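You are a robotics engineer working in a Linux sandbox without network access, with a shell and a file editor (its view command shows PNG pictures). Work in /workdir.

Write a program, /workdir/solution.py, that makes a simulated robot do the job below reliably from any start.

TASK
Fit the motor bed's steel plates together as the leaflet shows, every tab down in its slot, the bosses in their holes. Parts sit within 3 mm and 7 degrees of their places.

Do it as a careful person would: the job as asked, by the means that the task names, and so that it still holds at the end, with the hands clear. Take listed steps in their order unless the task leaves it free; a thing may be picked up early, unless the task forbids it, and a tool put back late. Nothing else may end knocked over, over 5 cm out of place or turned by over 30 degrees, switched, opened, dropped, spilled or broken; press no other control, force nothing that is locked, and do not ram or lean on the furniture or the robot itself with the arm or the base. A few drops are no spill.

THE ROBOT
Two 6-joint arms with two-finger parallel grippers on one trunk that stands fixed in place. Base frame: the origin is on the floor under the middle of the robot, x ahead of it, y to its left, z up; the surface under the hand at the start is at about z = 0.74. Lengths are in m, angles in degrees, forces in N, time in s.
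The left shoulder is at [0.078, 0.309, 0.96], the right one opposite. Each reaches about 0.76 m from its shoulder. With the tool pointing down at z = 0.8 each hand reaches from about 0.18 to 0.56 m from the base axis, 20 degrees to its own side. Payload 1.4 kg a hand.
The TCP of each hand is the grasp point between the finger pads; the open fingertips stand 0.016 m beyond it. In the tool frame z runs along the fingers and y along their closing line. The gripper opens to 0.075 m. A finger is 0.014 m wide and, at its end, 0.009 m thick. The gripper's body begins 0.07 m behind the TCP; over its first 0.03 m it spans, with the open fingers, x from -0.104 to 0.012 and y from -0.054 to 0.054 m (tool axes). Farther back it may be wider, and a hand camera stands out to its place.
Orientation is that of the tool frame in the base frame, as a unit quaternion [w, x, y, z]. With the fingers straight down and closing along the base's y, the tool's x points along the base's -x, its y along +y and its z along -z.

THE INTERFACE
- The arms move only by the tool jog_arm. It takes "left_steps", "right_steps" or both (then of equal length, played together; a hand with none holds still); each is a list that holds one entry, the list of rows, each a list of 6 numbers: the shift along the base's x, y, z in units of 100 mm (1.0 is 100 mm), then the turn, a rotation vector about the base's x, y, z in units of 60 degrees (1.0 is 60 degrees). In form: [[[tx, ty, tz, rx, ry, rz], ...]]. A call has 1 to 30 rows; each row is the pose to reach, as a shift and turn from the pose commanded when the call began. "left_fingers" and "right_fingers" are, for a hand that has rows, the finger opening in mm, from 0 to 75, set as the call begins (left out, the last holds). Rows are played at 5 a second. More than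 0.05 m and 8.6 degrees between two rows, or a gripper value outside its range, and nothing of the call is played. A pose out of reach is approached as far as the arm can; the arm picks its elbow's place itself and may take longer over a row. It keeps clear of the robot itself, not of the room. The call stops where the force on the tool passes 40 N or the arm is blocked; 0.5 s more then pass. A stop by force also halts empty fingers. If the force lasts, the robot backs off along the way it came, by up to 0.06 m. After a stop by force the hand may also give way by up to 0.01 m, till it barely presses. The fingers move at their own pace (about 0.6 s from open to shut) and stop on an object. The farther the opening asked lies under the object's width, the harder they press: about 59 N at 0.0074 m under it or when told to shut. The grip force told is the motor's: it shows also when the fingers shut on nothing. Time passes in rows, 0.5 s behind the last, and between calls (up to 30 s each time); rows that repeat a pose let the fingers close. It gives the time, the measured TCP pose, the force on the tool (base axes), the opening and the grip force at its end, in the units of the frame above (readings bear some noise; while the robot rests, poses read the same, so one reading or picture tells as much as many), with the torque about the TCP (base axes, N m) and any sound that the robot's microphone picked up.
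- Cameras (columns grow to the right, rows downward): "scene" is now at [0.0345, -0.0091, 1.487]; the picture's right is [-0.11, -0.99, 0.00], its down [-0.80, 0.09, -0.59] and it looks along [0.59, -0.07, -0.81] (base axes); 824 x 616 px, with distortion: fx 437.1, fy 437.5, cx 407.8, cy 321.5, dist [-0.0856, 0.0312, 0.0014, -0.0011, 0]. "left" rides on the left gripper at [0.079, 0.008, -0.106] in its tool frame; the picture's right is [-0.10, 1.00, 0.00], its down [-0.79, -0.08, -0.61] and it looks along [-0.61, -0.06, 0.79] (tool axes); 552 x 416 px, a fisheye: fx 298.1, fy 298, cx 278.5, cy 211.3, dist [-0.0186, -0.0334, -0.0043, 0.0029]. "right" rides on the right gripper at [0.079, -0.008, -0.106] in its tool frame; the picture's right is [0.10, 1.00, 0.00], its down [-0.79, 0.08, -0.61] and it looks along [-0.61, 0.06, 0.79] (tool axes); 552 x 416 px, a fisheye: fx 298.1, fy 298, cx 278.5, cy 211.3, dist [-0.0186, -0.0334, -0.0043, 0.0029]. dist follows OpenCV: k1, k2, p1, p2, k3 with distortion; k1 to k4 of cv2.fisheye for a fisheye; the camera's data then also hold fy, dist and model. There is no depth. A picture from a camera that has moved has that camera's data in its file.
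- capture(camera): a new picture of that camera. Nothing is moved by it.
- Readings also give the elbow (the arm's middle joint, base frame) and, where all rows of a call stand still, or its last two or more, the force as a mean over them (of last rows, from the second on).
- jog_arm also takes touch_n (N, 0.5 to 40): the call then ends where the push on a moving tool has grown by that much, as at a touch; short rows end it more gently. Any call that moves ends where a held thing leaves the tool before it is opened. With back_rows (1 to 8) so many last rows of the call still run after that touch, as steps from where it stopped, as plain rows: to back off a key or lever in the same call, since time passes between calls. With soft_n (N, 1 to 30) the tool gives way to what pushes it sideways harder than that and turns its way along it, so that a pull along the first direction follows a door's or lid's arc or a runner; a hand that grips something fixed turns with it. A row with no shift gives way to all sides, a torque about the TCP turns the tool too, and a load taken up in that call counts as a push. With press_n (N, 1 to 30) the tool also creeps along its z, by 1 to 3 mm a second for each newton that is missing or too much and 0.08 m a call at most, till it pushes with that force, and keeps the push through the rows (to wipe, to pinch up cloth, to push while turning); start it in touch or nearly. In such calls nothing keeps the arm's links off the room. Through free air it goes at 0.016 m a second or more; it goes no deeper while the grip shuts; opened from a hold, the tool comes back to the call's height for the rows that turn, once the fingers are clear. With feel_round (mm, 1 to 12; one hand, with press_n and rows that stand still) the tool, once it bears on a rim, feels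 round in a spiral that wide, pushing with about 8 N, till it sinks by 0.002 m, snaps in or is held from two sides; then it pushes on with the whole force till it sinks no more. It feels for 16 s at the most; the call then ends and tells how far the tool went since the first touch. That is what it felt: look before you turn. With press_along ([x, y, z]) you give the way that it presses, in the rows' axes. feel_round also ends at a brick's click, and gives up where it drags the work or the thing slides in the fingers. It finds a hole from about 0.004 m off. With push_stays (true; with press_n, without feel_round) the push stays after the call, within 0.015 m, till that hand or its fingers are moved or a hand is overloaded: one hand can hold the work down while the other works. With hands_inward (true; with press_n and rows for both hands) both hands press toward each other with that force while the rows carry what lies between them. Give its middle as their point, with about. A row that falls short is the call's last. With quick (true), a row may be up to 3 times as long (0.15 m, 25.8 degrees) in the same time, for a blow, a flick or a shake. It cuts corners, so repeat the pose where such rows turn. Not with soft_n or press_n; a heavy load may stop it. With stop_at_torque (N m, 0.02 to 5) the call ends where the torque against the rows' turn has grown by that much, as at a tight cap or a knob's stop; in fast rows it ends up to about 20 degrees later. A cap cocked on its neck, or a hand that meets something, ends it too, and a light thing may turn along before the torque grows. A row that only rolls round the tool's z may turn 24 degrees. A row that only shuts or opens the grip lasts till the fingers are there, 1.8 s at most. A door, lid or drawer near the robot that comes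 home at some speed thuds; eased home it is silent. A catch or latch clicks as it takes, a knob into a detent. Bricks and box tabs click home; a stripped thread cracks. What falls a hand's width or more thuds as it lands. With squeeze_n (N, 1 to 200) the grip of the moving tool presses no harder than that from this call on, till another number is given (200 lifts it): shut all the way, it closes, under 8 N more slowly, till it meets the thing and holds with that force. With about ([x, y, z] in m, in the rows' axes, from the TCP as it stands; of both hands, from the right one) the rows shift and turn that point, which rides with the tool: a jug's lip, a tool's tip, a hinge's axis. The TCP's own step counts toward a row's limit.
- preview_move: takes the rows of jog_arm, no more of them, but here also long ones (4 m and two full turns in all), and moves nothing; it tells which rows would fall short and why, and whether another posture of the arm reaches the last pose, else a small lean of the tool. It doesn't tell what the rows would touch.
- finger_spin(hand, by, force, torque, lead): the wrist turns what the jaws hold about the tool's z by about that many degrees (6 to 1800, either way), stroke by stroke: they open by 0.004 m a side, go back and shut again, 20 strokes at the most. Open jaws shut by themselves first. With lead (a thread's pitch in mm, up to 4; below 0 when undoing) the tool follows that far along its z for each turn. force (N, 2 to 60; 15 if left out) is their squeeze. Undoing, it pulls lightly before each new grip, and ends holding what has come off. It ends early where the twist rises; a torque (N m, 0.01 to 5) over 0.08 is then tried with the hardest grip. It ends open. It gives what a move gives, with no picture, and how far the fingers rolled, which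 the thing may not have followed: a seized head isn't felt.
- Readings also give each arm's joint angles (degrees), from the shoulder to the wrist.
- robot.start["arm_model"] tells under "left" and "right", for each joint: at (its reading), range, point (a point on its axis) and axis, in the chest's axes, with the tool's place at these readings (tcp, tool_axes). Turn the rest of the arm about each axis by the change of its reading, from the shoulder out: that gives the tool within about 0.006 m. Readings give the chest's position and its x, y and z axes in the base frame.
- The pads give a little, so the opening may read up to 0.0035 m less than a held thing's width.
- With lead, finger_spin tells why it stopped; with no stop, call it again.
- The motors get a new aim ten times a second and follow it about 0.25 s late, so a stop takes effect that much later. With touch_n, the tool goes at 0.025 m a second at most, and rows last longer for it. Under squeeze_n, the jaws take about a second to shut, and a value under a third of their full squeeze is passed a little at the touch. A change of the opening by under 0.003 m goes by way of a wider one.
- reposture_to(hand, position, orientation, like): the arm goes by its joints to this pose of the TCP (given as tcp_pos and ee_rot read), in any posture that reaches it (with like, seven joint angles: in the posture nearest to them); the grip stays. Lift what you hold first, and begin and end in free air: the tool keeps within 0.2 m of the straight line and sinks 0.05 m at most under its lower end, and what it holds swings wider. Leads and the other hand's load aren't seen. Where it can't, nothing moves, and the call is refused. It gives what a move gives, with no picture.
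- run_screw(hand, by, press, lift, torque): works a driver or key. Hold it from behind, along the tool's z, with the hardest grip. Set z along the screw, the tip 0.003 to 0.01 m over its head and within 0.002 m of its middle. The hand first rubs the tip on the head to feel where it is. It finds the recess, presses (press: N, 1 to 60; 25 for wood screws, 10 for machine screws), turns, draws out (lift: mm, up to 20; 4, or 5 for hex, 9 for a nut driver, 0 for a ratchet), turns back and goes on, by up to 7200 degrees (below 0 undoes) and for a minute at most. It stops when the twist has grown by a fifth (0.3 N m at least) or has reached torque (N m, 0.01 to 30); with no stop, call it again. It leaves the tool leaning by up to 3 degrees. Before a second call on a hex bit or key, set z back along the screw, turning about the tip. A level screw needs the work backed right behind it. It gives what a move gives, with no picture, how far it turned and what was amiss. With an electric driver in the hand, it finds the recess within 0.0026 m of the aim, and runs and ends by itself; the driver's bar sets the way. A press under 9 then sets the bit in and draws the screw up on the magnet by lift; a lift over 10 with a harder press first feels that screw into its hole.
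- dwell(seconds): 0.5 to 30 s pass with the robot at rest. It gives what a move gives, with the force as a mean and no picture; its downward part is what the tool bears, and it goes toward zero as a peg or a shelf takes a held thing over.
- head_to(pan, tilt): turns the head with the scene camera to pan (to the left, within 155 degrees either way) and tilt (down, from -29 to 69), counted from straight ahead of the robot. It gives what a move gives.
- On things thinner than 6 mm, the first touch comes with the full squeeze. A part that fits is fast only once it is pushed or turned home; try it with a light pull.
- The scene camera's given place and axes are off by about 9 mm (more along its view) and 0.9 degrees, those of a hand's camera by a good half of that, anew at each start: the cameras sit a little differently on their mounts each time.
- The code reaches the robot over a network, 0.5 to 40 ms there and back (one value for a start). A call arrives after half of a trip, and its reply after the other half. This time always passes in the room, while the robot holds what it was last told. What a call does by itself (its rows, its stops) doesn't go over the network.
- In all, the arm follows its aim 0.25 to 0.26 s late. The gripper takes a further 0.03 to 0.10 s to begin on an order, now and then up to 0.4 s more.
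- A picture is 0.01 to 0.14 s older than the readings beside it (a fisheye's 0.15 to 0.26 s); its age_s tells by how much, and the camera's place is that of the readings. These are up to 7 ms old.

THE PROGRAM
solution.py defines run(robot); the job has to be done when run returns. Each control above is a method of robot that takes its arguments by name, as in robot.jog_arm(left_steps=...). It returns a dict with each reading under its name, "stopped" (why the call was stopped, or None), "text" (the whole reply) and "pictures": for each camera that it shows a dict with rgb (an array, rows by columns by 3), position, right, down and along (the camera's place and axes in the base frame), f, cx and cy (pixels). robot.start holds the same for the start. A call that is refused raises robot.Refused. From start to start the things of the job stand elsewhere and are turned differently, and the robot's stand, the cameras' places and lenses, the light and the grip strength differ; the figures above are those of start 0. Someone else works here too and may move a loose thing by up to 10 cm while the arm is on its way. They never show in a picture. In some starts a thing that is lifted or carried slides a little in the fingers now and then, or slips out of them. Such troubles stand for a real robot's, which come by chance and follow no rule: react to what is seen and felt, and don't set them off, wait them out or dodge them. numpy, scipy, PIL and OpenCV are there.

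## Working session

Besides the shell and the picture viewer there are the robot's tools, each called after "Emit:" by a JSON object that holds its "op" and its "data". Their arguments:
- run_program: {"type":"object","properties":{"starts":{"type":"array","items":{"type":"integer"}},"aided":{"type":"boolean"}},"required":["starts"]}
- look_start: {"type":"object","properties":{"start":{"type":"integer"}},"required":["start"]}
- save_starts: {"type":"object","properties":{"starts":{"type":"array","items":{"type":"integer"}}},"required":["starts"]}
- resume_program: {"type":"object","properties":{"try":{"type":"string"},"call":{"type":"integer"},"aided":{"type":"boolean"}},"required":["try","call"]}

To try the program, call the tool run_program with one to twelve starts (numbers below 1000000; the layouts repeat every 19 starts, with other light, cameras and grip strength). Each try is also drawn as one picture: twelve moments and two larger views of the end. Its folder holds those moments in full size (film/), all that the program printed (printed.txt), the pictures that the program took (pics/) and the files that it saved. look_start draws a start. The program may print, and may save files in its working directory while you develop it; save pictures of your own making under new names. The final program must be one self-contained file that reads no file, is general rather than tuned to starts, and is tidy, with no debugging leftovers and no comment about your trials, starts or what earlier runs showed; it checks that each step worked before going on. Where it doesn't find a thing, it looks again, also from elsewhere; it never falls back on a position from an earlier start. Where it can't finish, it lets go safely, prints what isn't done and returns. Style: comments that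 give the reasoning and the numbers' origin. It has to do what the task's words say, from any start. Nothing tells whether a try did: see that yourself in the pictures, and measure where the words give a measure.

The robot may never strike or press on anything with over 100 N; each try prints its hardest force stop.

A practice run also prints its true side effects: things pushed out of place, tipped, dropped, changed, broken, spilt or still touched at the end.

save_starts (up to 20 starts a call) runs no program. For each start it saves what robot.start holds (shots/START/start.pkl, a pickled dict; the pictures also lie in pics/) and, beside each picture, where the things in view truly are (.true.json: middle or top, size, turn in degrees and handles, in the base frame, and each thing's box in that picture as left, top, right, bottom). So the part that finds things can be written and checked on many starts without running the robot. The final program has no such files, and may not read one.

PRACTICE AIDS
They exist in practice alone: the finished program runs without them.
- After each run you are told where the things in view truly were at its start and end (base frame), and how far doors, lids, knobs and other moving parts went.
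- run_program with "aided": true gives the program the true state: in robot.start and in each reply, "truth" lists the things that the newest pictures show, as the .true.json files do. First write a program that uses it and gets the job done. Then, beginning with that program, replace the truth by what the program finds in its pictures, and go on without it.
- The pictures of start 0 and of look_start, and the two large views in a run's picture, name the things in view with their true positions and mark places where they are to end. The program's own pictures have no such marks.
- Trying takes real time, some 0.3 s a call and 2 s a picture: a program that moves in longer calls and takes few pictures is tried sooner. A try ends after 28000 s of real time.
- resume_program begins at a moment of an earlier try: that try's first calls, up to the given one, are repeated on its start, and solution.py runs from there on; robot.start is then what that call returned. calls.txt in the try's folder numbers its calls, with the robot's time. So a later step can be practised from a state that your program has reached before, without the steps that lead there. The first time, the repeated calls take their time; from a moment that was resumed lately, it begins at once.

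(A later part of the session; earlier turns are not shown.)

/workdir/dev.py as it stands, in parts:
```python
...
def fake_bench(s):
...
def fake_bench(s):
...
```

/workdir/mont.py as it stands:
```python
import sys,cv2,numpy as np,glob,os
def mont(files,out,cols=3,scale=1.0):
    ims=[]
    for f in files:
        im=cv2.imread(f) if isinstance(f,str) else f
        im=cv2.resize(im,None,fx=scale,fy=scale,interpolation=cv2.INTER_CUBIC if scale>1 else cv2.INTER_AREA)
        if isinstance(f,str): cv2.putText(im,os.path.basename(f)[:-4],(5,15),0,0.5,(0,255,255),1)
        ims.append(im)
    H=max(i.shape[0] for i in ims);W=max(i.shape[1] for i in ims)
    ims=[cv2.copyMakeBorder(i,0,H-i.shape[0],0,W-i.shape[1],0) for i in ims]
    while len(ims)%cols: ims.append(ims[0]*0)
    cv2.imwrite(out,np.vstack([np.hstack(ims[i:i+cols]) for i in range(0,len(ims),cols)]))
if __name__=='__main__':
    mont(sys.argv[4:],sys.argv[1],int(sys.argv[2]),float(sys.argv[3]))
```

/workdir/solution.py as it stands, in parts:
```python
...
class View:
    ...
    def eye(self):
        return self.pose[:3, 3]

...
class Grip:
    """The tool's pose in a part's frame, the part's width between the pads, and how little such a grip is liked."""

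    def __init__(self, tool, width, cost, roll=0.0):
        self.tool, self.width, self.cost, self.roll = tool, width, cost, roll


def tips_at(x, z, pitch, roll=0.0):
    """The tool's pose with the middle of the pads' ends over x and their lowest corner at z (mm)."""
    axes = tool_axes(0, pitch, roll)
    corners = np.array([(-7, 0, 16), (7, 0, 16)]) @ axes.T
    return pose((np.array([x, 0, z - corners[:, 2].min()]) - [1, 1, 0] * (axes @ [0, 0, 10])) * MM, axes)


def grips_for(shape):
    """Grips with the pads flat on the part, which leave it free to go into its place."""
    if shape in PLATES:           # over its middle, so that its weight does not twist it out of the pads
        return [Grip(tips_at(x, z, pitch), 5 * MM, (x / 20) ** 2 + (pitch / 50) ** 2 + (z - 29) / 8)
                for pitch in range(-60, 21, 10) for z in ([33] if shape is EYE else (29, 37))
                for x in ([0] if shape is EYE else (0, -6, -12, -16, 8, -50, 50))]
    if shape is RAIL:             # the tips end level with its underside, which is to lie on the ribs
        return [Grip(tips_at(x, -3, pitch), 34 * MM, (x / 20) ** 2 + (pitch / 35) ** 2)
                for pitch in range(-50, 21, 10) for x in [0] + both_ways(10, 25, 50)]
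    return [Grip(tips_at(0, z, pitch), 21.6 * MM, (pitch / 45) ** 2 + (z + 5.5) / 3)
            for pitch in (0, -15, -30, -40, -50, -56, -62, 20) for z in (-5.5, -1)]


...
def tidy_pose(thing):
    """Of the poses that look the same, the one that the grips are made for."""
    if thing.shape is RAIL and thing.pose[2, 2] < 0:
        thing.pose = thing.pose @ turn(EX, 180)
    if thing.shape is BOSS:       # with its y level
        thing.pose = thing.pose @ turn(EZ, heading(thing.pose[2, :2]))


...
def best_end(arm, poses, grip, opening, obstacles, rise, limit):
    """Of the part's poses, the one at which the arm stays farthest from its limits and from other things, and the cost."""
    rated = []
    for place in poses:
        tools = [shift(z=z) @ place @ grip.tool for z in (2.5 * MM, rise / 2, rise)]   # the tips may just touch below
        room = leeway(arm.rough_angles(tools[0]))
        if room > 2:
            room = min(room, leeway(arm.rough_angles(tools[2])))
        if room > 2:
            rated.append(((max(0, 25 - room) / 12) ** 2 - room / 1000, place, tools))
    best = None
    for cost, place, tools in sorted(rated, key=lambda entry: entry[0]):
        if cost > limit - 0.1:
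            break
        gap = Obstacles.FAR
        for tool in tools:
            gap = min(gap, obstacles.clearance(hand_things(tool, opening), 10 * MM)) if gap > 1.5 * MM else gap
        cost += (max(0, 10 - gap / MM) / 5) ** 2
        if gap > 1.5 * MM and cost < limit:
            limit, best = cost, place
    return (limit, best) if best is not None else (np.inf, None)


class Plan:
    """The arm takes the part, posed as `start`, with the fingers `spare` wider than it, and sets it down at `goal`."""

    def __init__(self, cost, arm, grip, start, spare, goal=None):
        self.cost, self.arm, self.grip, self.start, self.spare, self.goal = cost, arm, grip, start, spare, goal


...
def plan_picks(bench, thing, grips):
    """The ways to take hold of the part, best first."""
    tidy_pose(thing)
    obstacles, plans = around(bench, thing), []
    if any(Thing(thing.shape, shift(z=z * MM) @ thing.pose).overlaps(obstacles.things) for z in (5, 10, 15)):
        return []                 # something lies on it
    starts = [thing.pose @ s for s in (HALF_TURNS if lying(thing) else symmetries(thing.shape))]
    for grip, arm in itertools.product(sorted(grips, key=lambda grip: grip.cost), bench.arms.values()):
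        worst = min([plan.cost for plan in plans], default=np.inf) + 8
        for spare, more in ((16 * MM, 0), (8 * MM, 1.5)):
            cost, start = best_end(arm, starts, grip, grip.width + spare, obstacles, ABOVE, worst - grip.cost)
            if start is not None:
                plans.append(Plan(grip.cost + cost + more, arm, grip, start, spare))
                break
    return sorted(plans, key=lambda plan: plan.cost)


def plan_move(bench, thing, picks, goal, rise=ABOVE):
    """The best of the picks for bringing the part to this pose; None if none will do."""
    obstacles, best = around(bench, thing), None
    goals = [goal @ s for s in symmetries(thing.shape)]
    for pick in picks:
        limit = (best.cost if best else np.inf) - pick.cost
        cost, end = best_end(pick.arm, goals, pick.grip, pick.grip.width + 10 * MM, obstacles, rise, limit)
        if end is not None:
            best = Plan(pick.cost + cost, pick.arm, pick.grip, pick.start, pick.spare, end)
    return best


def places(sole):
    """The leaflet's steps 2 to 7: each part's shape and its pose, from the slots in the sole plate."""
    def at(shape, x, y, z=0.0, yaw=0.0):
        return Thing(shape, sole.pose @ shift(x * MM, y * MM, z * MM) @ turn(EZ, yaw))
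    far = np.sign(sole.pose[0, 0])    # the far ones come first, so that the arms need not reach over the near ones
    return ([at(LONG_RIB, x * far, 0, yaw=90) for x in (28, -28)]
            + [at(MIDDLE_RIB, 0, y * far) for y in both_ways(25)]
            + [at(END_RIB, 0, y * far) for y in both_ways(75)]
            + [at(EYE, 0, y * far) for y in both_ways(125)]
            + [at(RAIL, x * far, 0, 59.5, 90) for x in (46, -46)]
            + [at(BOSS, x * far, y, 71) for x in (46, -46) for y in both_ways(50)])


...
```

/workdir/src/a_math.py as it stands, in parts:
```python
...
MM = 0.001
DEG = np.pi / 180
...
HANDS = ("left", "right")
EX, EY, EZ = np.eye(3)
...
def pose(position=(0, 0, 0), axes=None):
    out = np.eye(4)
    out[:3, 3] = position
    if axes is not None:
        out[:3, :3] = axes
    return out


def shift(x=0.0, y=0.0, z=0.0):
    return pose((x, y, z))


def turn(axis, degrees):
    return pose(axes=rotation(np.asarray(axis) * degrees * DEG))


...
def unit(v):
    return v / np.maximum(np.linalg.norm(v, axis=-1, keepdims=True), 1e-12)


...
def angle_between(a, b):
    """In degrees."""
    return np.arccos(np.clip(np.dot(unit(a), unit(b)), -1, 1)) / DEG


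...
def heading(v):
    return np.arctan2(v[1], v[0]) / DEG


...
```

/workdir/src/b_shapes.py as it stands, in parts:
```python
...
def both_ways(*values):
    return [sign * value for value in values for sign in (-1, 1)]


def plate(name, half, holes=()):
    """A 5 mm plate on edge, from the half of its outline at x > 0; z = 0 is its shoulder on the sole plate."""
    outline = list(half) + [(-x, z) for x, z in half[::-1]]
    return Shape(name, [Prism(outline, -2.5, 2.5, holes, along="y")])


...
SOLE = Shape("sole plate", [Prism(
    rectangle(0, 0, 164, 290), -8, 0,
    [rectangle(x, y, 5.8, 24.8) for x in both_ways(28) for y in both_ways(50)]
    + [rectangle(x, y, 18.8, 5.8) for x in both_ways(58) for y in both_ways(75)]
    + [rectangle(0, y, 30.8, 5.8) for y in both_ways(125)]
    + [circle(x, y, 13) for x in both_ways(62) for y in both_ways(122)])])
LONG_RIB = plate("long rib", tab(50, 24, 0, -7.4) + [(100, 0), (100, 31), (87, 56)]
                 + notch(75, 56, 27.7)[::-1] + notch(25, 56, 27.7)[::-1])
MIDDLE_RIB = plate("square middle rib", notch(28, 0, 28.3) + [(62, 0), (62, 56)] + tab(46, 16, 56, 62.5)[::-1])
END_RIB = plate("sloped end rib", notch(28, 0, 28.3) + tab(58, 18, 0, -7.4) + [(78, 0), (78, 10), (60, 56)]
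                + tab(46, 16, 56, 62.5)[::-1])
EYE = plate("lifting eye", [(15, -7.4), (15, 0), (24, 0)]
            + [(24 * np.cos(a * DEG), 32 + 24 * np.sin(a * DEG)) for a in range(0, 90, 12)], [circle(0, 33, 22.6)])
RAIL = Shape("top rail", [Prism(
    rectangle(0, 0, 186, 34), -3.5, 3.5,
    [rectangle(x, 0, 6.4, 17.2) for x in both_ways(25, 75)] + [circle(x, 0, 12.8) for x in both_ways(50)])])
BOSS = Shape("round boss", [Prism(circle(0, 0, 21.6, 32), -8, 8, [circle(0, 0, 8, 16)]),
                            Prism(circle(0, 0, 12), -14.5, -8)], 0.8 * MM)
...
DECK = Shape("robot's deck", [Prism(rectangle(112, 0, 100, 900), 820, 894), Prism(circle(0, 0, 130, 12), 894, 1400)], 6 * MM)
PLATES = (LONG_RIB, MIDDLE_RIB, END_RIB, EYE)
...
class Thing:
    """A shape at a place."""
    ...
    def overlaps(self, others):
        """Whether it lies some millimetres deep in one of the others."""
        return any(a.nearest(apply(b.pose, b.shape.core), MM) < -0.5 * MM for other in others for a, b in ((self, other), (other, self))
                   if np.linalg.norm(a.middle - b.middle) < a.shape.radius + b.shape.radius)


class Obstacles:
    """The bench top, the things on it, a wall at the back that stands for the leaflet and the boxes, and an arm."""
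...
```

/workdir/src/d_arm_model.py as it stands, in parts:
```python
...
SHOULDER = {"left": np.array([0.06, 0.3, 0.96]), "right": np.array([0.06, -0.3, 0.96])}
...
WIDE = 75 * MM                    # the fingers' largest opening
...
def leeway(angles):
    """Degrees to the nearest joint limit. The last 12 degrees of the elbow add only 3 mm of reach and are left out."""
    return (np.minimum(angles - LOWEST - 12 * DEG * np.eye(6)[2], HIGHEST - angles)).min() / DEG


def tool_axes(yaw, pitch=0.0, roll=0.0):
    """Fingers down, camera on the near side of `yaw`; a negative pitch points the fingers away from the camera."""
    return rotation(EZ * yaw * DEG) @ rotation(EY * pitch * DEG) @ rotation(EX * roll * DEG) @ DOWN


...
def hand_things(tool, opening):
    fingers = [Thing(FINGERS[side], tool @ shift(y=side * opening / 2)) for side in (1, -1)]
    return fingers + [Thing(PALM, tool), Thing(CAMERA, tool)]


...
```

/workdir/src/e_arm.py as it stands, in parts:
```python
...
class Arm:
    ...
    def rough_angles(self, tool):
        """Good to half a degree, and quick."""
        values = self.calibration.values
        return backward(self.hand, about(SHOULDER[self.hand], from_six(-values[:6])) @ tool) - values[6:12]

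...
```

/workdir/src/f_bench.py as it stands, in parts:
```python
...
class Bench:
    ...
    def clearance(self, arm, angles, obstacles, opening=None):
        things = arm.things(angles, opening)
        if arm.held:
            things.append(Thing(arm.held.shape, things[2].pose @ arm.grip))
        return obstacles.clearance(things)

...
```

```bash
cd /workdir && cat > src/h_plan.py <<'E'


# --------------------------------------------------------------------------------------
# Choosing a hand and a grip that serve both where a part lies and where it is to go.
# --------------------------------------------------------------------------------------

ABOVE = 55 * MM                   # picks and places begin and end this far above
HALF_TURNS = [np.eye(4), turn(EZ, 180)]
# How high above its place a part first meets what it goes into.
ENTRY = {LONG_RIB: 7.4 * MM, MIDDLE_RIB: 56 * MM, END_RIB: 56 * MM, EYE: 7.4 * MM, RAIL: 6.5 * MM, BOSS: 6.5 * MM}


def places(sole):
    """The leaflet's steps 2 to 7: each part's shape and its pose, from the slots in the sole plate."""
    def at(shape, x, y, z=0.0, yaw=0.0):
        return Thing(shape, sole.pose @ shift(x * MM, y * MM, z * MM) @ turn(EZ, yaw))
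    far = np.sign(sole.pose[0, 0])    # the far ones come first, so that the arms need not reach over the near ones
    return ([at(LONG_RIB, x * far, 0, yaw=90) for x in (28, -28)]
            + [at(MIDDLE_RIB, 0, y * far) for y in both_ways(25)]
            + [at(END_RIB, 0, y * far) for y in both_ways(75)]
            + [at(EYE, 0, y * far) for y in both_ways(125)]
            + [at(RAIL, x * far, 0, 59.5, 90) for x in (46, -46)]
            + [at(BOSS, x * far, y, 71) for x in (46, -46) for y in both_ways(50)])


class Grip:
    """The tool's pose in a part's frame, the part's width between the pads, and how little such a grip is liked."""

    def __init__(self, tool, width, cost=0.0):
        self.tool, self.width, self.cost = tool, width, cost


def tips_at(x, z, pitch):
    """The tool's pose with the middle of the pads' ends over x and their lowest corner at z (mm)."""
    axes = tool_axes(0, pitch)
    corners = np.array([(-7, 0, 16), (7, 0, 16)]) @ axes.T
    return pose((np.array([x, 0, z - corners[:, 2].min()]) - [1, 1, 0] * (axes @ [0, 0, 10])) * MM, axes)


def pads_at(x, z, pitch, beyond=6):
    """The tool's pose with the fingertips reaching `beyond` the point (x, z), all in mm."""
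    return pose(np.array([x, 0, z]) * MM, tool_axes(0, pitch)) @ shift(z=(beyond - 16) * MM)


def edge_grips(shape):
    """Across a plate that has fallen flat, from either face: over an eye's width, or over a rib's height."""
    if shape is EYE:
        spans = [(shift(z=z * MM) @ turn(EZ, 90) @ turn(EY, 90), 48, abs(z - 20) / 4) for z in (20, 14, 26)]
    else:
        spans = [(shift(x * MM, 0, (low + high) / 2 * MM) @ turn(EX, 90), high - low, (x / 40) ** 2)
                 for half, low, high in {LONG_RIB: ((0, 0, 56), (45, -7.4, 56), (55, -7.4, 56)),
                                         MIDDLE_RIB: ((0, 0, 56), (46, 0, 62.5)),
                                         END_RIB: ((0, 0, 56), (41, 0, 62.5), (52, -7.4, 62.5))}[shape]
                 for x in {half, -half}]
    return [Grip(frame @ flip @ tips_at(0, -2.2, pitch), width * MM, 3 + cost + (pitch / 50) ** 2)
            for frame, width, cost in spans for flip in HALF_TURNS for pitch in (-50, -40, -30, -15, 0, 15)]


def grips_for(shape):
    """Grips with the pads flat on the part, which leave it free to go into its place."""
    if shape is EYE:
        return [Grip(tips_at(0, 33, pitch), 5 * MM, (pitch / 50) ** 2) for pitch in range(-60, 21, 10)] + edge_grips(EYE)
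    if shape in PLATES:           # over its middle, so that its weight does not twist it out of the pads
        return [Grip(tips_at(x, z, pitch), 5 * MM, (x / 20) ** 2 + (pitch / 50) ** 2 + (z - 29) / 8)
                for pitch in range(-60, 21, 10) for z in (29, 37) for x in (0, -6, -12, -16, 8, -50, 50)]
    if shape is RAIL:             # the tips end level with its underside, which is to lie on the ribs
        return [Grip(tips_at(x, -3, pitch), 34 * MM, (x / 12) ** 2 + (pitch / 35) ** 2)
                for pitch in range(-50, 21, 10) for x in [0] + both_ways(10, 20)]
    return [Grip(tips_at(x, z, pitch), 21.6 * MM, (pitch / 45) ** 2 + (z + 5.5) / 3 + abs(x) / 2)
            for pitch in (0, -15, -30, -40, -50, -56, -62, 20, 45, 55, 62) for z in (-5.5, -1)
            for x in ((0, 3 * np.sign(pitch)) if abs(pitch) > 40 else (0,))]


def makeshift_grips(shape):
    """Grips that are good enough to bring a part to where it can be taken properly."""
    if shape is RAIL:
        return [Grip(tips_at(x, -3, pitch), 34 * MM, (x / 30) ** 2 + (pitch / 35) ** 2)
                for pitch in range(-50, 21, 10) for x in both_ways(38, 55, 72)]
    if shape is BOSS:             # from any side of one that lies or stands on its head, and at arm's length
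        return ([Grip(pads_at(0, 0, pitch), 21.6 * MM, 1) for pitch in both_ways(75, 90, 105, 120, 135, 150) + [180]]
                + [Grip(pads_at(0, z, pitch, 2.5), 21.6 * MM, 4 + z / 2 + (pitch / 45) ** 2)
                   for pitch in range(-44, -70, -3) for z in (0, 4)])
    return [] if shape is EYE else edge_grips(shape)


def symmetries(shape):
    return [turn(EZ, yaw) for yaw in range(0, 360, 12)] if shape is BOSS else HALF_TURNS


def lying(thing):
    return thing.shape is BOSS and abs(thing.pose[2, 2]) < 0.7


def tidy_pose(thing):
    """Of the poses that look the same, the one that the grips are made for."""
    if thing.shape is RAIL and thing.pose[2, 2] < 0:
        thing.pose = thing.pose @ turn(EX, 180)
    if thing.shape is BOSS:       # with its y level
        thing.pose = thing.pose @ turn(EZ, heading(thing.pose[2, :2]))


def above(tool, by):
    """The tool raised so that its pads stay in their planes."""
    return pose(unit(EZ - tool[2, 1] * tool[:3, 1]) * by) @ tool


def best_end(arm, poses, grip, opening, obstacles, rise, limit=np.inf):
    """Of the part's poses, the one at which the arm stays farthest from its limits and from other things, and the cost."""
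    rated = []
    for place in poses:
        tool = place @ grip.tool
        if tool[2, 2] < -0.25:
            tools = [above(tool, z) for z in (3 * MM, rise / 2, rise)]       # the tips may just touch below
            room = leeway(arm.rough_angles(tools[0]))
            if room > 1:
                room = min(room, leeway(arm.rough_angles(tools[2])))
            if room > 1:
                rated.append(((max(0, 25 - room) / 12) ** 2 - room / 1000, place, tools))
    best = None
    for cost, place, tools in sorted(rated, key=lambda entry: entry[0]):
        if cost > limit - 0.1:
            break
        gap = 10 * MM
        for tool in tools:
            gap = obstacles.clearance(hand_things(tool, opening), gap) if gap > 1.5 * MM else gap
        cost += ((10 - gap / MM) / 5) ** 2
        if gap > 1.5 * MM and cost < limit:
            limit, best = cost, place
    return (limit, best) if best is not None else (np.inf, None)


class Plan:
    """The arm takes the part, posed as `start`, with the fingers `spare` wider than it, and sets it down at `goal`."""

    def __init__(self, cost, arm, grip, thing, start, spare, goal=None):
        self.cost, self.arm, self.grip, self.thing, self.start, self.spare, self.goal = cost, arm, grip, thing, start, spare, goal


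def cheapest(plans):
    return min((plan for plan in plans if plan), key=lambda plan: plan.cost, default=None)


def around(bench, *without):
    return Obstacles([thing for thing in bench.things if thing not in without], bench.wall)


def plan_picks(bench, thing, grips, without=None):
    """The ways to take hold of the part, best first."""
    tidy_pose(thing)
    obstacles, plans = around(bench, thing, without), []
    if any(Thing(thing.shape, above(thing.pose, z * MM) if thing.shape in PLATES and thing.pose[2, 2] > 0.7
                 else shift(z=z * MM) @ thing.pose).overlaps(obstacles.things) for z in (5, 10, 15)):
        return []                 # something lies on it
    starts = [thing.pose @ s for s in (HALF_TURNS if lying(thing) else symmetries(thing.shape))]
    for grip, arm in itertools.product(sorted(grips, key=lambda grip: grip.cost), bench.arms.values()):
        worst = min([plan.cost for plan in plans], default=np.inf) + 8
        for spare, more in ((16 * MM, 0), (8 * MM, 1.5)) if grip.cost < worst else ():
            spare = min(spare, WIDE - grip.width)
            cost, start = best_end(arm, starts, grip, grip.width + spare, obstacles, ABOVE, worst - grip.cost)
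            if start is not None:
                plans.append(Plan(grip.cost + cost + more, arm, grip, thing, start, spare))
                break
    return sorted(plans, key=lambda plan: plan.cost)


def plan_move(bench, picks, goal, rise=ABOVE, without=None):
    """The best of the picks for bringing the part to this pose; None if none will do."""
    if not picks:
        return None
    thing, best = picks[0].thing, None
    obstacles = around(bench, thing, without)
    goals = [goal @ s for s in (HALF_TURNS if lying(Thing(thing.shape, goal)) else symmetries(thing.shape))]
    for pick in picks:
        limit = (best.cost if best else np.inf) - pick.cost
        if limit > 0:
            cost, end = best_end(pick.arm, goals, pick.grip, min(pick.grip.width + 10 * MM, WIDE), obstacles, rise, limit)
            if end is not None:
                best = Plan(pick.cost + cost, pick.arm, pick.grip, thing, pick.start, pick.spare, end)
    return best


def plan_fitting(bench, thing, place, without=None):
    """The best way to take the part and put it straight into its place."""
    picks = plan_picks(bench, thing, grips_for(thing.shape), without)
    return plan_move(bench, picks, place.pose, ENTRY[thing.shape] + 37 * MM, without)
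E
cat > t36.py <<'E'
exec(open('dev.py').read())
for s in map(int,sys.argv[1:]):
    b=fake_bench(s); b.fixtures=[t for t in b.fixtures if t.shape is not DECK]+[Thing(DECK,np.eye(4))]; t0=time.time(); out=[]; P=places(b.sole); small=[t for t in b.loose if t.shape in (RAIL,BOSS)]
    def lift(t):
        L=plan_picks(b,t,grips_for(t.shape)+makeshift_grips(t.shape)); return L[0] if L else None
    on=[t for t in small if Obstacles([Thing(SOLE,shift(z=.008)@b.sole.pose)],floor=0).clearance([t])<3*MM]
    def d(p): return '--' if p is None else '%s%d:%.0f'%(p.arm.hand[0],-round(np.arctan2(p.grip.tool[0,2],-p.grip.tool[2,2])/DEG),p.cost)
    out.append('ON '+' '.join(t.shape.name[-4]+d(lift(t)) for t in on)+' |'); b.loose=[t for t in b.loose if t not in on]
    for g in P:
        if g.shape in PLATES: b.loose.remove([t for t in b.loose if t.shape is g.shape][0]); b.fitted.append(g); continue
        C=[t for t in b.loose if t.shape is g.shape]
        if C:
            t=C[0]; p=plan_fitting(b,t,g)
            out.append(g.shape.name[-4].upper()+d(p)+('' if p else '(%s,%.3f,t%.0f)'%(d(lift(t)),min(np.linalg.norm((t.middle-SHOULDER[h])[:2]) for h in HANDS),angle_between(t.pose[:3,2],EZ)))); b.loose.remove(t)
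        b.fitted.append(g)
    print(s,*out,'%.0fs'%(time.time()-t0),flush=True)
E
ls v/cal*.pkl | wc -l; (python3 t36.py 0 1 2 3 4 5 6 7 8 9 > v/o1.txt 2>&1 &) ; python3 t36.py 10 11 12 13 14 15 16 17 18; sleep 25; cat v/o1.txt
```

```text
20
10 ON rr-10:2 rl-10:0 bl0:-0 | Br0:1 Br-30:1 B--(--,0.293,t90) 15s
11 ON rr-10:2 br0:-0 | R--(--,0.668,t25) Br-15:1 Bl-40:2 Br-40:2 13s
12 ON rr0:2 br0:-0 | Rl-20:2 Br0:1 B--(r-105:2,0.206,t90) Br-15:1 12s
13 ON rr-10:2 br0:-0 br0:-0 br0:-0 | R--(--,0.669,t1) Br-56:5 19s
14 ON rl0:2 rl-20:0 | Br-15:1 Br-50:2 Br0:1 Bl-30:1 16s
15 ON rl0:2 br0:-0 | R--(--,0.541,t22) Bl-30:1 Br-15:1 Br-30:1 14s
16 ON bl0:-0 bl0:-0 | R--(r-30:7,0.657,t0) R--(--,0.723,t1) Br-40:1 Br-56:8 18s
17 ON rl-10:2 rl-30:3 br0:0 | Br-30:1 Bl-50:2 Br-62:7 12s
18 ON br0:-0 | Rr-30:3 R--(--,0.596,t6) Br-15:1 Br-30:1 B--(r90:2,0.411,t88) 19s
0 ON rl0:2 br-15:0 br-90:1 | R--(--,0.710,t0) Br-15:1 Br-30:1 13s
1 ON rr-10:2 br0:-0 | R--(--,0.622,t1) Br-15:1 Bl-15:1 Br-40:2 17s
2 ON rl-10:1 rr-10:2 | Br-40:2 B--(--,0.731,t2) Br-15:1 B--(--,0.733,t1) 14s
3 ON rl0:2 | R--(--,0.482,t37) Br-40:5 Br-15:1 B--(r90:1,0.439,t91) Br0:1 22s
4 ON rl-20:0 rl-10:2 br0:-0 | Br-30:1 Br-30:1 Bl-40:2 17s
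5 ON rl0:2 | R--(--,0.680,t7) B--(r-53:13,0.704,t2) Br-40:2 Br-30:1 Bl-40:6 17s
6 ON rr0:2 bl0:-0 | Rr-50:4 Br-30:1 Br-50:2 Br-40:2 15s
7 ON rr-30:2 bl-30:0 | R--(--,0.722,t1) Br-30:1 B--(--,0.759,t1) B--(l62:5,0.478,t87) 16s
8 ON rr0:2 br0:-0 | Rl-10:2 Bl-15:1 Br-30:1 Bl20:1 15s
9 ON rr-30:1 bl0:-0 bl0:-0 | R--(--,0.654,t0) B--(l-68:14,0.386,t90) B--(r90:1,0.310,t89) 11s
```

```bash
cd /workdir && ls && wc -l src/*.py
```

```text
a2.py
build.py
dev.py
e1.py
e2.py
e3.py
e4.py
e5.py
e6.py
e7.py
e8.py
e9.py
lg.py
mont.py
pics
rec.py
rect.py
runs
shots
solution.py
src
start0
t1.py
t10.py
t11.py
t12.py
t13.py
t14.py
t15.py
t16.py
t17.py
t18.py
t19.py
t2.py
t20.py
t21.py
t22.py
t23.py
t24.py
t25.py
t26.py
t27.py
t28.py
t29.py
t3.py
t30.py
t31.py
t32.py
t33.py
t34.py
t35.py
t36.py
t4.py
t5.py
t6.py
t7.py
t8.py
t9.py
v
xbase.py
xkin.py
xkin2.py
   116 src/a_math.py
   225 src/b_shapes.py
   357 src/c_vision.py
   178 src/d_arm_model.py
   163 src/e_arm.py
   190 src/f_bench.py
   168 src/g_survey.py
   185 src/h_plan.py
   110 src/i_handle.py
   186 src/j_fit.py
    51 src/k_run.py
  1929 total
```

```bash
cd /workdir && cat src/a_*.py src/b_*.py
```

```text
import copy
import itertools

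import cv2
import numpy as np

MM = 0.001
DEG = np.pi / 180
TABLE = 0.74                      # height of the bench top, from the task
HANDS = ("left", "right")
EX, EY, EZ = np.eye(3)


# --------------------------------------------------------------------------------------
# Poses are 4x4 matrices; a small change of pose is six numbers (shift, rotation vector).
# --------------------------------------------------------------------------------------

def rotation(vector):
    return cv2.Rodrigues(np.asarray(vector, float))[0]


def rotation_vector(matrix):
    skew = np.array([matrix[2, 1] - matrix[1, 2], matrix[0, 2] - matrix[2, 0], matrix[1, 0] - matrix[0, 1]]) / 2
    sine, cosine = np.linalg.norm(skew), (np.trace(matrix) - 1) / 2
    if cosine < -0.99:            # near a half turn the skew part says nothing
        return cv2.Rodrigues(np.ascontiguousarray(matrix))[0].ravel()
    return skew * (np.arctan2(sine, cosine) / sine if sine > 1e-12 else 1.0)


def pose(position=(0, 0, 0), axes=None):
    out = np.eye(4)
    out[:3, 3] = position
    if axes is not None:
        out[:3, :3] = axes
    return out


def shift(x=0.0, y=0.0, z=0.0):
    return pose((x, y, z))


def turn(axis, degrees):
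    return pose(axes=rotation(np.asarray(axis) * degrees * DEG))


def inverse(t):
    return pose(-t[:3, :3].T @ t[:3, 3], t[:3, :3].T)


def from_six(six):
    return pose(six[:3], rotation(six[3:]))


def to_six(t):
    return np.r_[t[:3, 3], rotation_vector(t[:3, :3])]


def difference(a, b):
    """Shift and turn, in the axes both are given in, that lead from pose b to pose a."""
    return np.r_[a[:3, 3] - b[:3, 3], rotation_vector(a[:3, :3] @ b[:3, :3].T)]


def moved(t, six):
    """The opposite of difference: pose t shifted, and turned about its own origin."""
    return pose(t[:3, 3] + six[:3], rotation(six[3:]) @ t[:3, :3])


def about(point, change):
    """The motion that applies `change` with `point` as its origin."""
    return pose(point) @ change @ pose(-np.asarray(point))


def apply(t, points):
    return points @ t[:3, :3].T + t[:3, 3]


def unit(v):
    return v / np.maximum(np.linalg.norm(v, axis=-1, keepdims=True), 1e-12)


def cross(a, b):
    """np.cross without its overhead."""
    return np.stack([a[..., 1] * b[..., 2] - a[..., 2] * b[..., 1],
                     a[..., 2] * b[..., 0] - a[..., 0] * b[..., 2],
                     a[..., 0] * b[..., 1] - a[..., 1] * b[..., 0]], -1)


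def angle_between(a, b):
    """In degrees."""
    return np.arccos(np.clip(np.dot(unit(a), unit(b)), -1, 1)) / DEG


def orthonormal(axes):
    u, _, vt = np.linalg.svd(axes)
    return u @ vt


def from_quaternion(q):
    w, v = q[0], np.asarray(q[1:], float)
    return rotation(unit(v) * 2 * np.arctan2(np.linalg.norm(v), w))


def to_quaternion(axes):
    v = rotation_vector(axes)
    half = np.linalg.norm(v) / 2
    return [float(np.cos(half)), *(float(c) for c in unit(v) * np.sin(half))]


def heading(v):
    return np.arctan2(v[1], v[0]) / DEG


def spreads(shift_mm, turn_deg):
    """Six standard deviations from one or three of each kind; 0 means that it cannot move that way."""
    return np.r_[np.broadcast_to(shift_mm, 3) * MM, np.broadcast_to(turn_deg, 3) * DEG]


# --------------------------------------------------------------------------------------
# Shapes. Everything on the bench is made of prisms: an outline with holes, drawn out.
# --------------------------------------------------------------------------------------

class Prism:
    """Outline and holes in mm, drawn out from low to high along z or (for plates on edge) along y."""
    CELL = 0.5 * MM
    RIM = 0.06                    # distances to the outline are tabled this far around it

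    def __init__(self, outline, low, high, holes=(), along="z"):
        self.axes = np.eye(3) if along == "z" else np.array([EX, EZ, -EY])
        self.low, self.high = low * MM, high * MM
        self.loops = [self._wound(outline, 1)] + [self._wound(hole, -1) for hole in holes]
        self.box = np.array([[*self.loops[0].min(0), self.low], [*self.loops[0].max(0), self.high]])
        self.corner = self.box[0, :2] - self.RIM
        size = np.ceil((self.box[1, :2] + self.RIM - self.corner) / self.CELL).astype(int)
        solid = np.zeros(size[::-1], np.uint8)
        cv2.fillPoly(solid, [np.round((loop - self.corner) / self.CELL * 16).astype(np.int32) for loop in self.loops],
                     1, shift=4)
        self.volume = solid.sum() * self.CELL ** 2 * (self.high - self.low)
        outside, inside = (cv2.distanceTransform(mask, cv2.DIST_L2, cv2.DIST_MASK_PRECISE) for mask in (1 - solid, solid))
        self.table = ((outside - np.maximum(inside - 1, 0)) * self.CELL).astype(np.float16)

    @staticmethod
    def _wound(loop, sense):
        """Wound so that the material lies to the left."""
        loop = np.array(loop, float) * MM
        area = np.sum(loop[:, 0] * np.roll(loop[:, 1], -1) - loop[:, 1] * np.roll(loop[:, 0], -1))
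        return loop if area * sense > 0 else loop[::-1]

    def _outline_distance(self, flat):
        cell = np.rint((flat - self.corner) / self.CELL).astype(int)
        return self.table[np.clip(cell[..., 1], 0, self.table.shape[0] - 1),
                          np.clip(cell[..., 0], 0, self.table.shape[1] - 1)].astype(float)

    def distance(self, points):
        """From the surface, negative inside; never told as more than about RIM sideways."""
        local = points @ self.axes.T
        side = self._outline_distance(local[..., :2])
        face = np.maximum(self.low - local[..., 2], local[..., 2] - self.high)
        return np.minimum(np.maximum(side, face), 0) + np.hypot(np.maximum(side, 0), np.maximum(face, 0))

    def hides(self, eye, points):
        """Which of the lines from the eye to the points pass through the prism."""
        eye, rays = self.axes @ eye, (points - eye) @ self.axes.T
        rays[np.abs(rays) < 1e-9] = 1e-9
        near, far = (self.box[0] + 0.1 * MM - eye) / rays, (self.box[1] - 0.1 * MM - eye) / rays
        enter = np.maximum(np.minimum(near, far).max(1), 0)
        leave = np.minimum(np.maximum(near, far).min(1), 1)
        hidden = enter < leave
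        if hidden.any():
            along = enter[hidden, None] + (leave - enter)[hidden, None] * np.linspace(0.02, 0.98, 9)
            inside = self._outline_distance(eye[:2] + along[..., None] * rays[hidden, None, :2]) < -0.2 * MM
            hidden[hidden] = inside.any(1)
        return hidden

    def edges(self):
        """Each edge as its two ends, the normals of its two faces, and whether it is a sharp one."""
        out = []
        for loop in self.loops:
            ahead = unit(np.roll(loop, -1, 0) - loop)
            outward = np.c_[ahead[:, 1], -ahead[:, 0], np.zeros(len(loop))]
            for i, (a, b) in enumerate(zip(loop, np.roll(loop, -1, 0))):
                out.append(([*a, self.high], [*b, self.high], EZ, outward[i], True))
                out.append(([*a, self.low], [*b, self.low], -EZ, outward[i], True))
                out.append(([*a, self.low], [*a, self.high], outward[i - 1], outward[i],
                            outward[i - 1] @ outward[i] < np.cos(25 * DEG)))
        return [(*(np.array(v) @ self.axes for v in edge[:4]), edge[4]) for edge in out]


class Shape:
    """Prisms (or bare lines, in mm), with points strewn along their edges for the cameras to look for."""

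    def __init__(self, name, prisms, spacing=1.0 * MM, lines=()):
        self.name, self.prisms, self.spacing = name, prisms, spacing
        edges = [edge for prism in prisms for edge in prism.edges()]
        edges += [(a * MM, b * MM, EX, -EX, True) for line in lines for a, b in zip(line, line[1:])]
        rows = []
        for number, (a, b, first, second, sharp) in enumerate(edges):
            length = np.linalg.norm(b - a)
            count = max(1, round(length / spacing))
            for t in (np.arange(count) + 0.5) / count:
                rows.append([*(a + t * (b - a)), *((b - a) / length), *first, *second, sharp, number])
        rows = np.array(rows)
        # Where two prisms meet, an edge may lie buried in the other one.
        rows = rows[self.distance(rows[:, :3] + 0.6 * MM * (rows[:, 6:9] + rows[:, 9:12])) > 0]
        self.points, self.tangents, self.first, self.second = (rows[:, i:i + 3] for i in (0, 3, 6, 9))
        self.sharp, self.edge = rows[:, 12] > 0, rows[:, 13].astype(int)
        # Golden-ratio ranks: the points under any rank are spread evenly, so far things can be thinned out.
        order = np.lexsort((np.arange(len(rows)), np.round(self.first @ [1, 2, 3], 3) * self.sharp))
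        self.rank = np.empty(len(rows))
        self.rank[order] = np.arange(len(rows)) * 0.6180339887 % 1
        self.probes = self.points[self.rank < spacing / (4 * MM)]   # enough to feel for collisions
        core = (self.points - 2.4 * MM * (self.first + self.second))[self.sharp & (self.rank < spacing / (4 * MM))]
        self.core = core[self.distance(core) < -1.8 * MM]           # well inside it
        self.box = np.array([self.points.min(0), self.points.max(0)])
        self.middle = self.box.mean(0)
        self.mass = 7850 * sum(prism.volume for prism in prisms)    # if it is of steel
        self.radius = np.linalg.norm(self.points - self.middle, axis=1).max()

    def distance(self, points):
        return np.min([np.ones(len(points))] + [prism.distance(points) for prism in self.prisms], 0)

    def hides(self, eye, points):
        return np.any([np.zeros(len(points), bool)] + [prism.hides(eye, points) for prism in self.prisms], 0)


def rectangle(x, y, length, width):
    return [(x + a * length / 2, y + b * width / 2) for a, b in ((-1, -1), (1, -1), (1, 1), (-1, 1))]


def circle(x, y, diameter, corners=24):
    angles = np.arange(corners) * 2 * np.pi / corners
    return np.c_[x + diameter / 2 * np.cos(angles), y + diameter / 2 * np.sin(angles)]


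def both_ways(*values):
    return [sign * value for value in values for sign in (-1, 1)]


def plate(name, half, holes=()):
    """A 5 mm plate on edge, from the half of its outline at x > 0; z = 0 is its shoulder on the sole plate."""
    outline = list(half) + [(-x, z) for x, z in half[::-1]]
    return Shape(name, [Prism(outline, -2.5, 2.5, holes, along="y")])


def tab(x, width, root, tip):
    """Outline of a tab, from smaller to larger x."""
    cut = tip - np.sign(tip - root)
    return [(x - width / 2, root), (x - width / 2, cut), (x - width / 2 + 1, tip),
            (x + width / 2 - 1, tip), (x + width / 2, cut), (x + width / 2, root)]


def notch(x, mouth, bottom):
    """Outline of a 6 mm notch with 2 mm lead-ins, from smaller to larger x."""
    lead = mouth + 2 * np.sign(bottom - mouth)
    return [(x - 5, mouth), (x - 3, lead), (x - 3, bottom), (x + 3, bottom), (x + 3, lead), (x + 5, mouth)]


def stand(name, length, width, grooves):
    """A board with a pair of battens for each groove."""
    battens = [Prism(rectangle(0, y + side, length - 4, 8), 8, 26) for y in grooves for side in (-8, 8)]
    return Shape(name, [Prism(rectangle(0, 0, length, width), 0, 8)] + battens, 1.5 * MM)


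# All sizes in mm, measured on close pictures of the parts.
SOLE = Shape("sole plate", [Prism(
    rectangle(0, 0, 164, 290), -8, 0,
    [rectangle(x, y, 5.8, 24.8) for x in both_ways(28) for y in both_ways(50)]
    + [rectangle(x, y, 18.8, 5.8) for x in both_ways(58) for y in both_ways(75)]
    + [rectangle(0, y, 30.8, 5.8) for y in both_ways(125)]
    + [circle(x, y, 13) for x in both_ways(62) for y in both_ways(122)])])
LONG_RIB = plate("long rib", tab(50, 24, 0, -7.4) + [(100, 0), (100, 31), (87, 56)]
                 + notch(75, 56, 27.7)[::-1] + notch(25, 56, 27.7)[::-1])
MIDDLE_RIB = plate("square middle rib", notch(28, 0, 28.3) + [(62, 0), (62, 56)] + tab(46, 16, 56, 62.5)[::-1])
END_RIB = plate("sloped end rib", notch(28, 0, 28.3) + tab(58, 18, 0, -7.4) + [(78, 0), (78, 10), (60, 56)]
                + tab(46, 16, 56, 62.5)[::-1])
EYE = plate("lifting eye", [(15, -7.4), (15, 0), (24, 0)]
            + [(24 * np.cos(a * DEG), 32 + 24 * np.sin(a * DEG)) for a in range(0, 90, 12)], [circle(0, 33, 22.6)])
RAIL = Shape("top rail", [Prism(
    rectangle(0, 0, 186, 34), -3.5, 3.5,
    [rectangle(x, 0, 6.4, 17.2) for x in both_ways(25, 75)] + [circle(x, 0, 12.8) for x in both_ways(50)])])
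BOSS = Shape("round boss", [Prism(circle(0, 0, 21.6, 32), -8, 8, [circle(0, 0, 8, 16)]),
                            Prism(circle(0, 0, 12), -14.5, -8)], 0.8 * MM)
LONG_STAND = stand("long plate stand", 224, 150, (-55, 0, 55))
SHORT_STAND = stand("short plate stand", 174, 196, both_ways(26, 78))
REST = Shape("rail rest", [Prism(rectangle(0, y, 118, 16), 0, 14) for y in both_ways(63)]
             + [Prism(rectangle(0, 0, 16, 110), 0, 5)], 1.5 * MM)
BLOCK = Shape("boss block", [Prism(rectangle(0, 0, 40, 200), 0, 12, [circle(0, y, 13.6) for y in both_ways(26, 78)])])
LEAFLET = Shape("leaflet", [Prism(rectangle(147, 0, 294, 424), -2, 0)], 3 * MM)
# The robot's deck and mast, with the 12 mm that it wants its arms to stay off them.
DECK = Shape("robot's deck", [Prism(rectangle(112, 0, 100, 900), 820, 894), Prism(circle(0, 0, 130, 12), 894, 1400)], 6 * MM)
PLATES = (LONG_RIB, MIDDLE_RIB, END_RIB, EYE)
PARTS = (*PLATES, RAIL, BOSS)


class Thing:
    """A shape at a place."""

    def __init__(self, shape, place):
        self.shape, self.pose = shape, place

    @property
    def middle(self):
        return apply(self.pose, self.shape.middle)

    @property
    def probes(self):
        return apply(self.pose, self.shape.probes)

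    def nearest(self, points, limit):
        """Distance to the nearest of the points, negative if one is inside, `limit` at most."""
        local = (points - self.pose[:3, 3]) @ self.pose[:3, :3]
        local = local[np.all((local > self.shape.box[0] - limit) & (local < self.shape.box[1] + limit), 1)]
        return min(limit, self.shape.distance(local).min()) if len(local) else limit

    def overlaps(self, others):
        """Whether it lies some millimetres deep in one of the others."""
        return any(a.nearest(apply(b.pose, b.shape.core), MM) < -0.5 * MM for other in others for a, b in ((self, other), (other, self))
                   if np.linalg.norm(a.middle - b.middle) < a.shape.radius + b.shape.radius)


class Obstacles:
    """The bench top, the things on it, a wall at the back that stands for the leaflet and the boxes, and an arm."""
    FAR = 25 * MM                 # any larger clearance is told as this
    SHYNESS = 32 * MM             # the robot refuses to bring its arms nearer to each other than about this

    def __init__(self, things, wall=np.inf, floor=TABLE, arm=()):
        self.things, self.wall, self.floor = [*things, *arm], wall, floor
        self.pads = np.r_[np.zeros(len(things)), np.full(len(arm), self.SHYNESS)]
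        self.probes = [thing.probes for thing in self.things]
        self.low, self.high = (np.array([end(p, 0) for p in self.probes]).reshape(-1, 3) + sign * (self.pads[:, None] + 3 * MM)
                               for end, sign in ((np.min, -1), (np.max, 1)))

    def clearance(self, movers, least=FAR):
        for mover in movers:
            probes = mover.probes
            low, high = probes.min(0), probes.max(0)
            least = min(least, low[2] - self.floor, self.wall - high[0])
            for i in np.flatnonzero(np.all((self.low < high + least) & (self.high > low - least), 1)):
                pad = self.pads[i] * (mover.shape not in PARTS)
                limit = max(least, 0) + pad
                least = min(least, self.things[i].nearest(probes, limit) - pad, mover.nearest(self.probes[i], limit) - pad)
        return least
```

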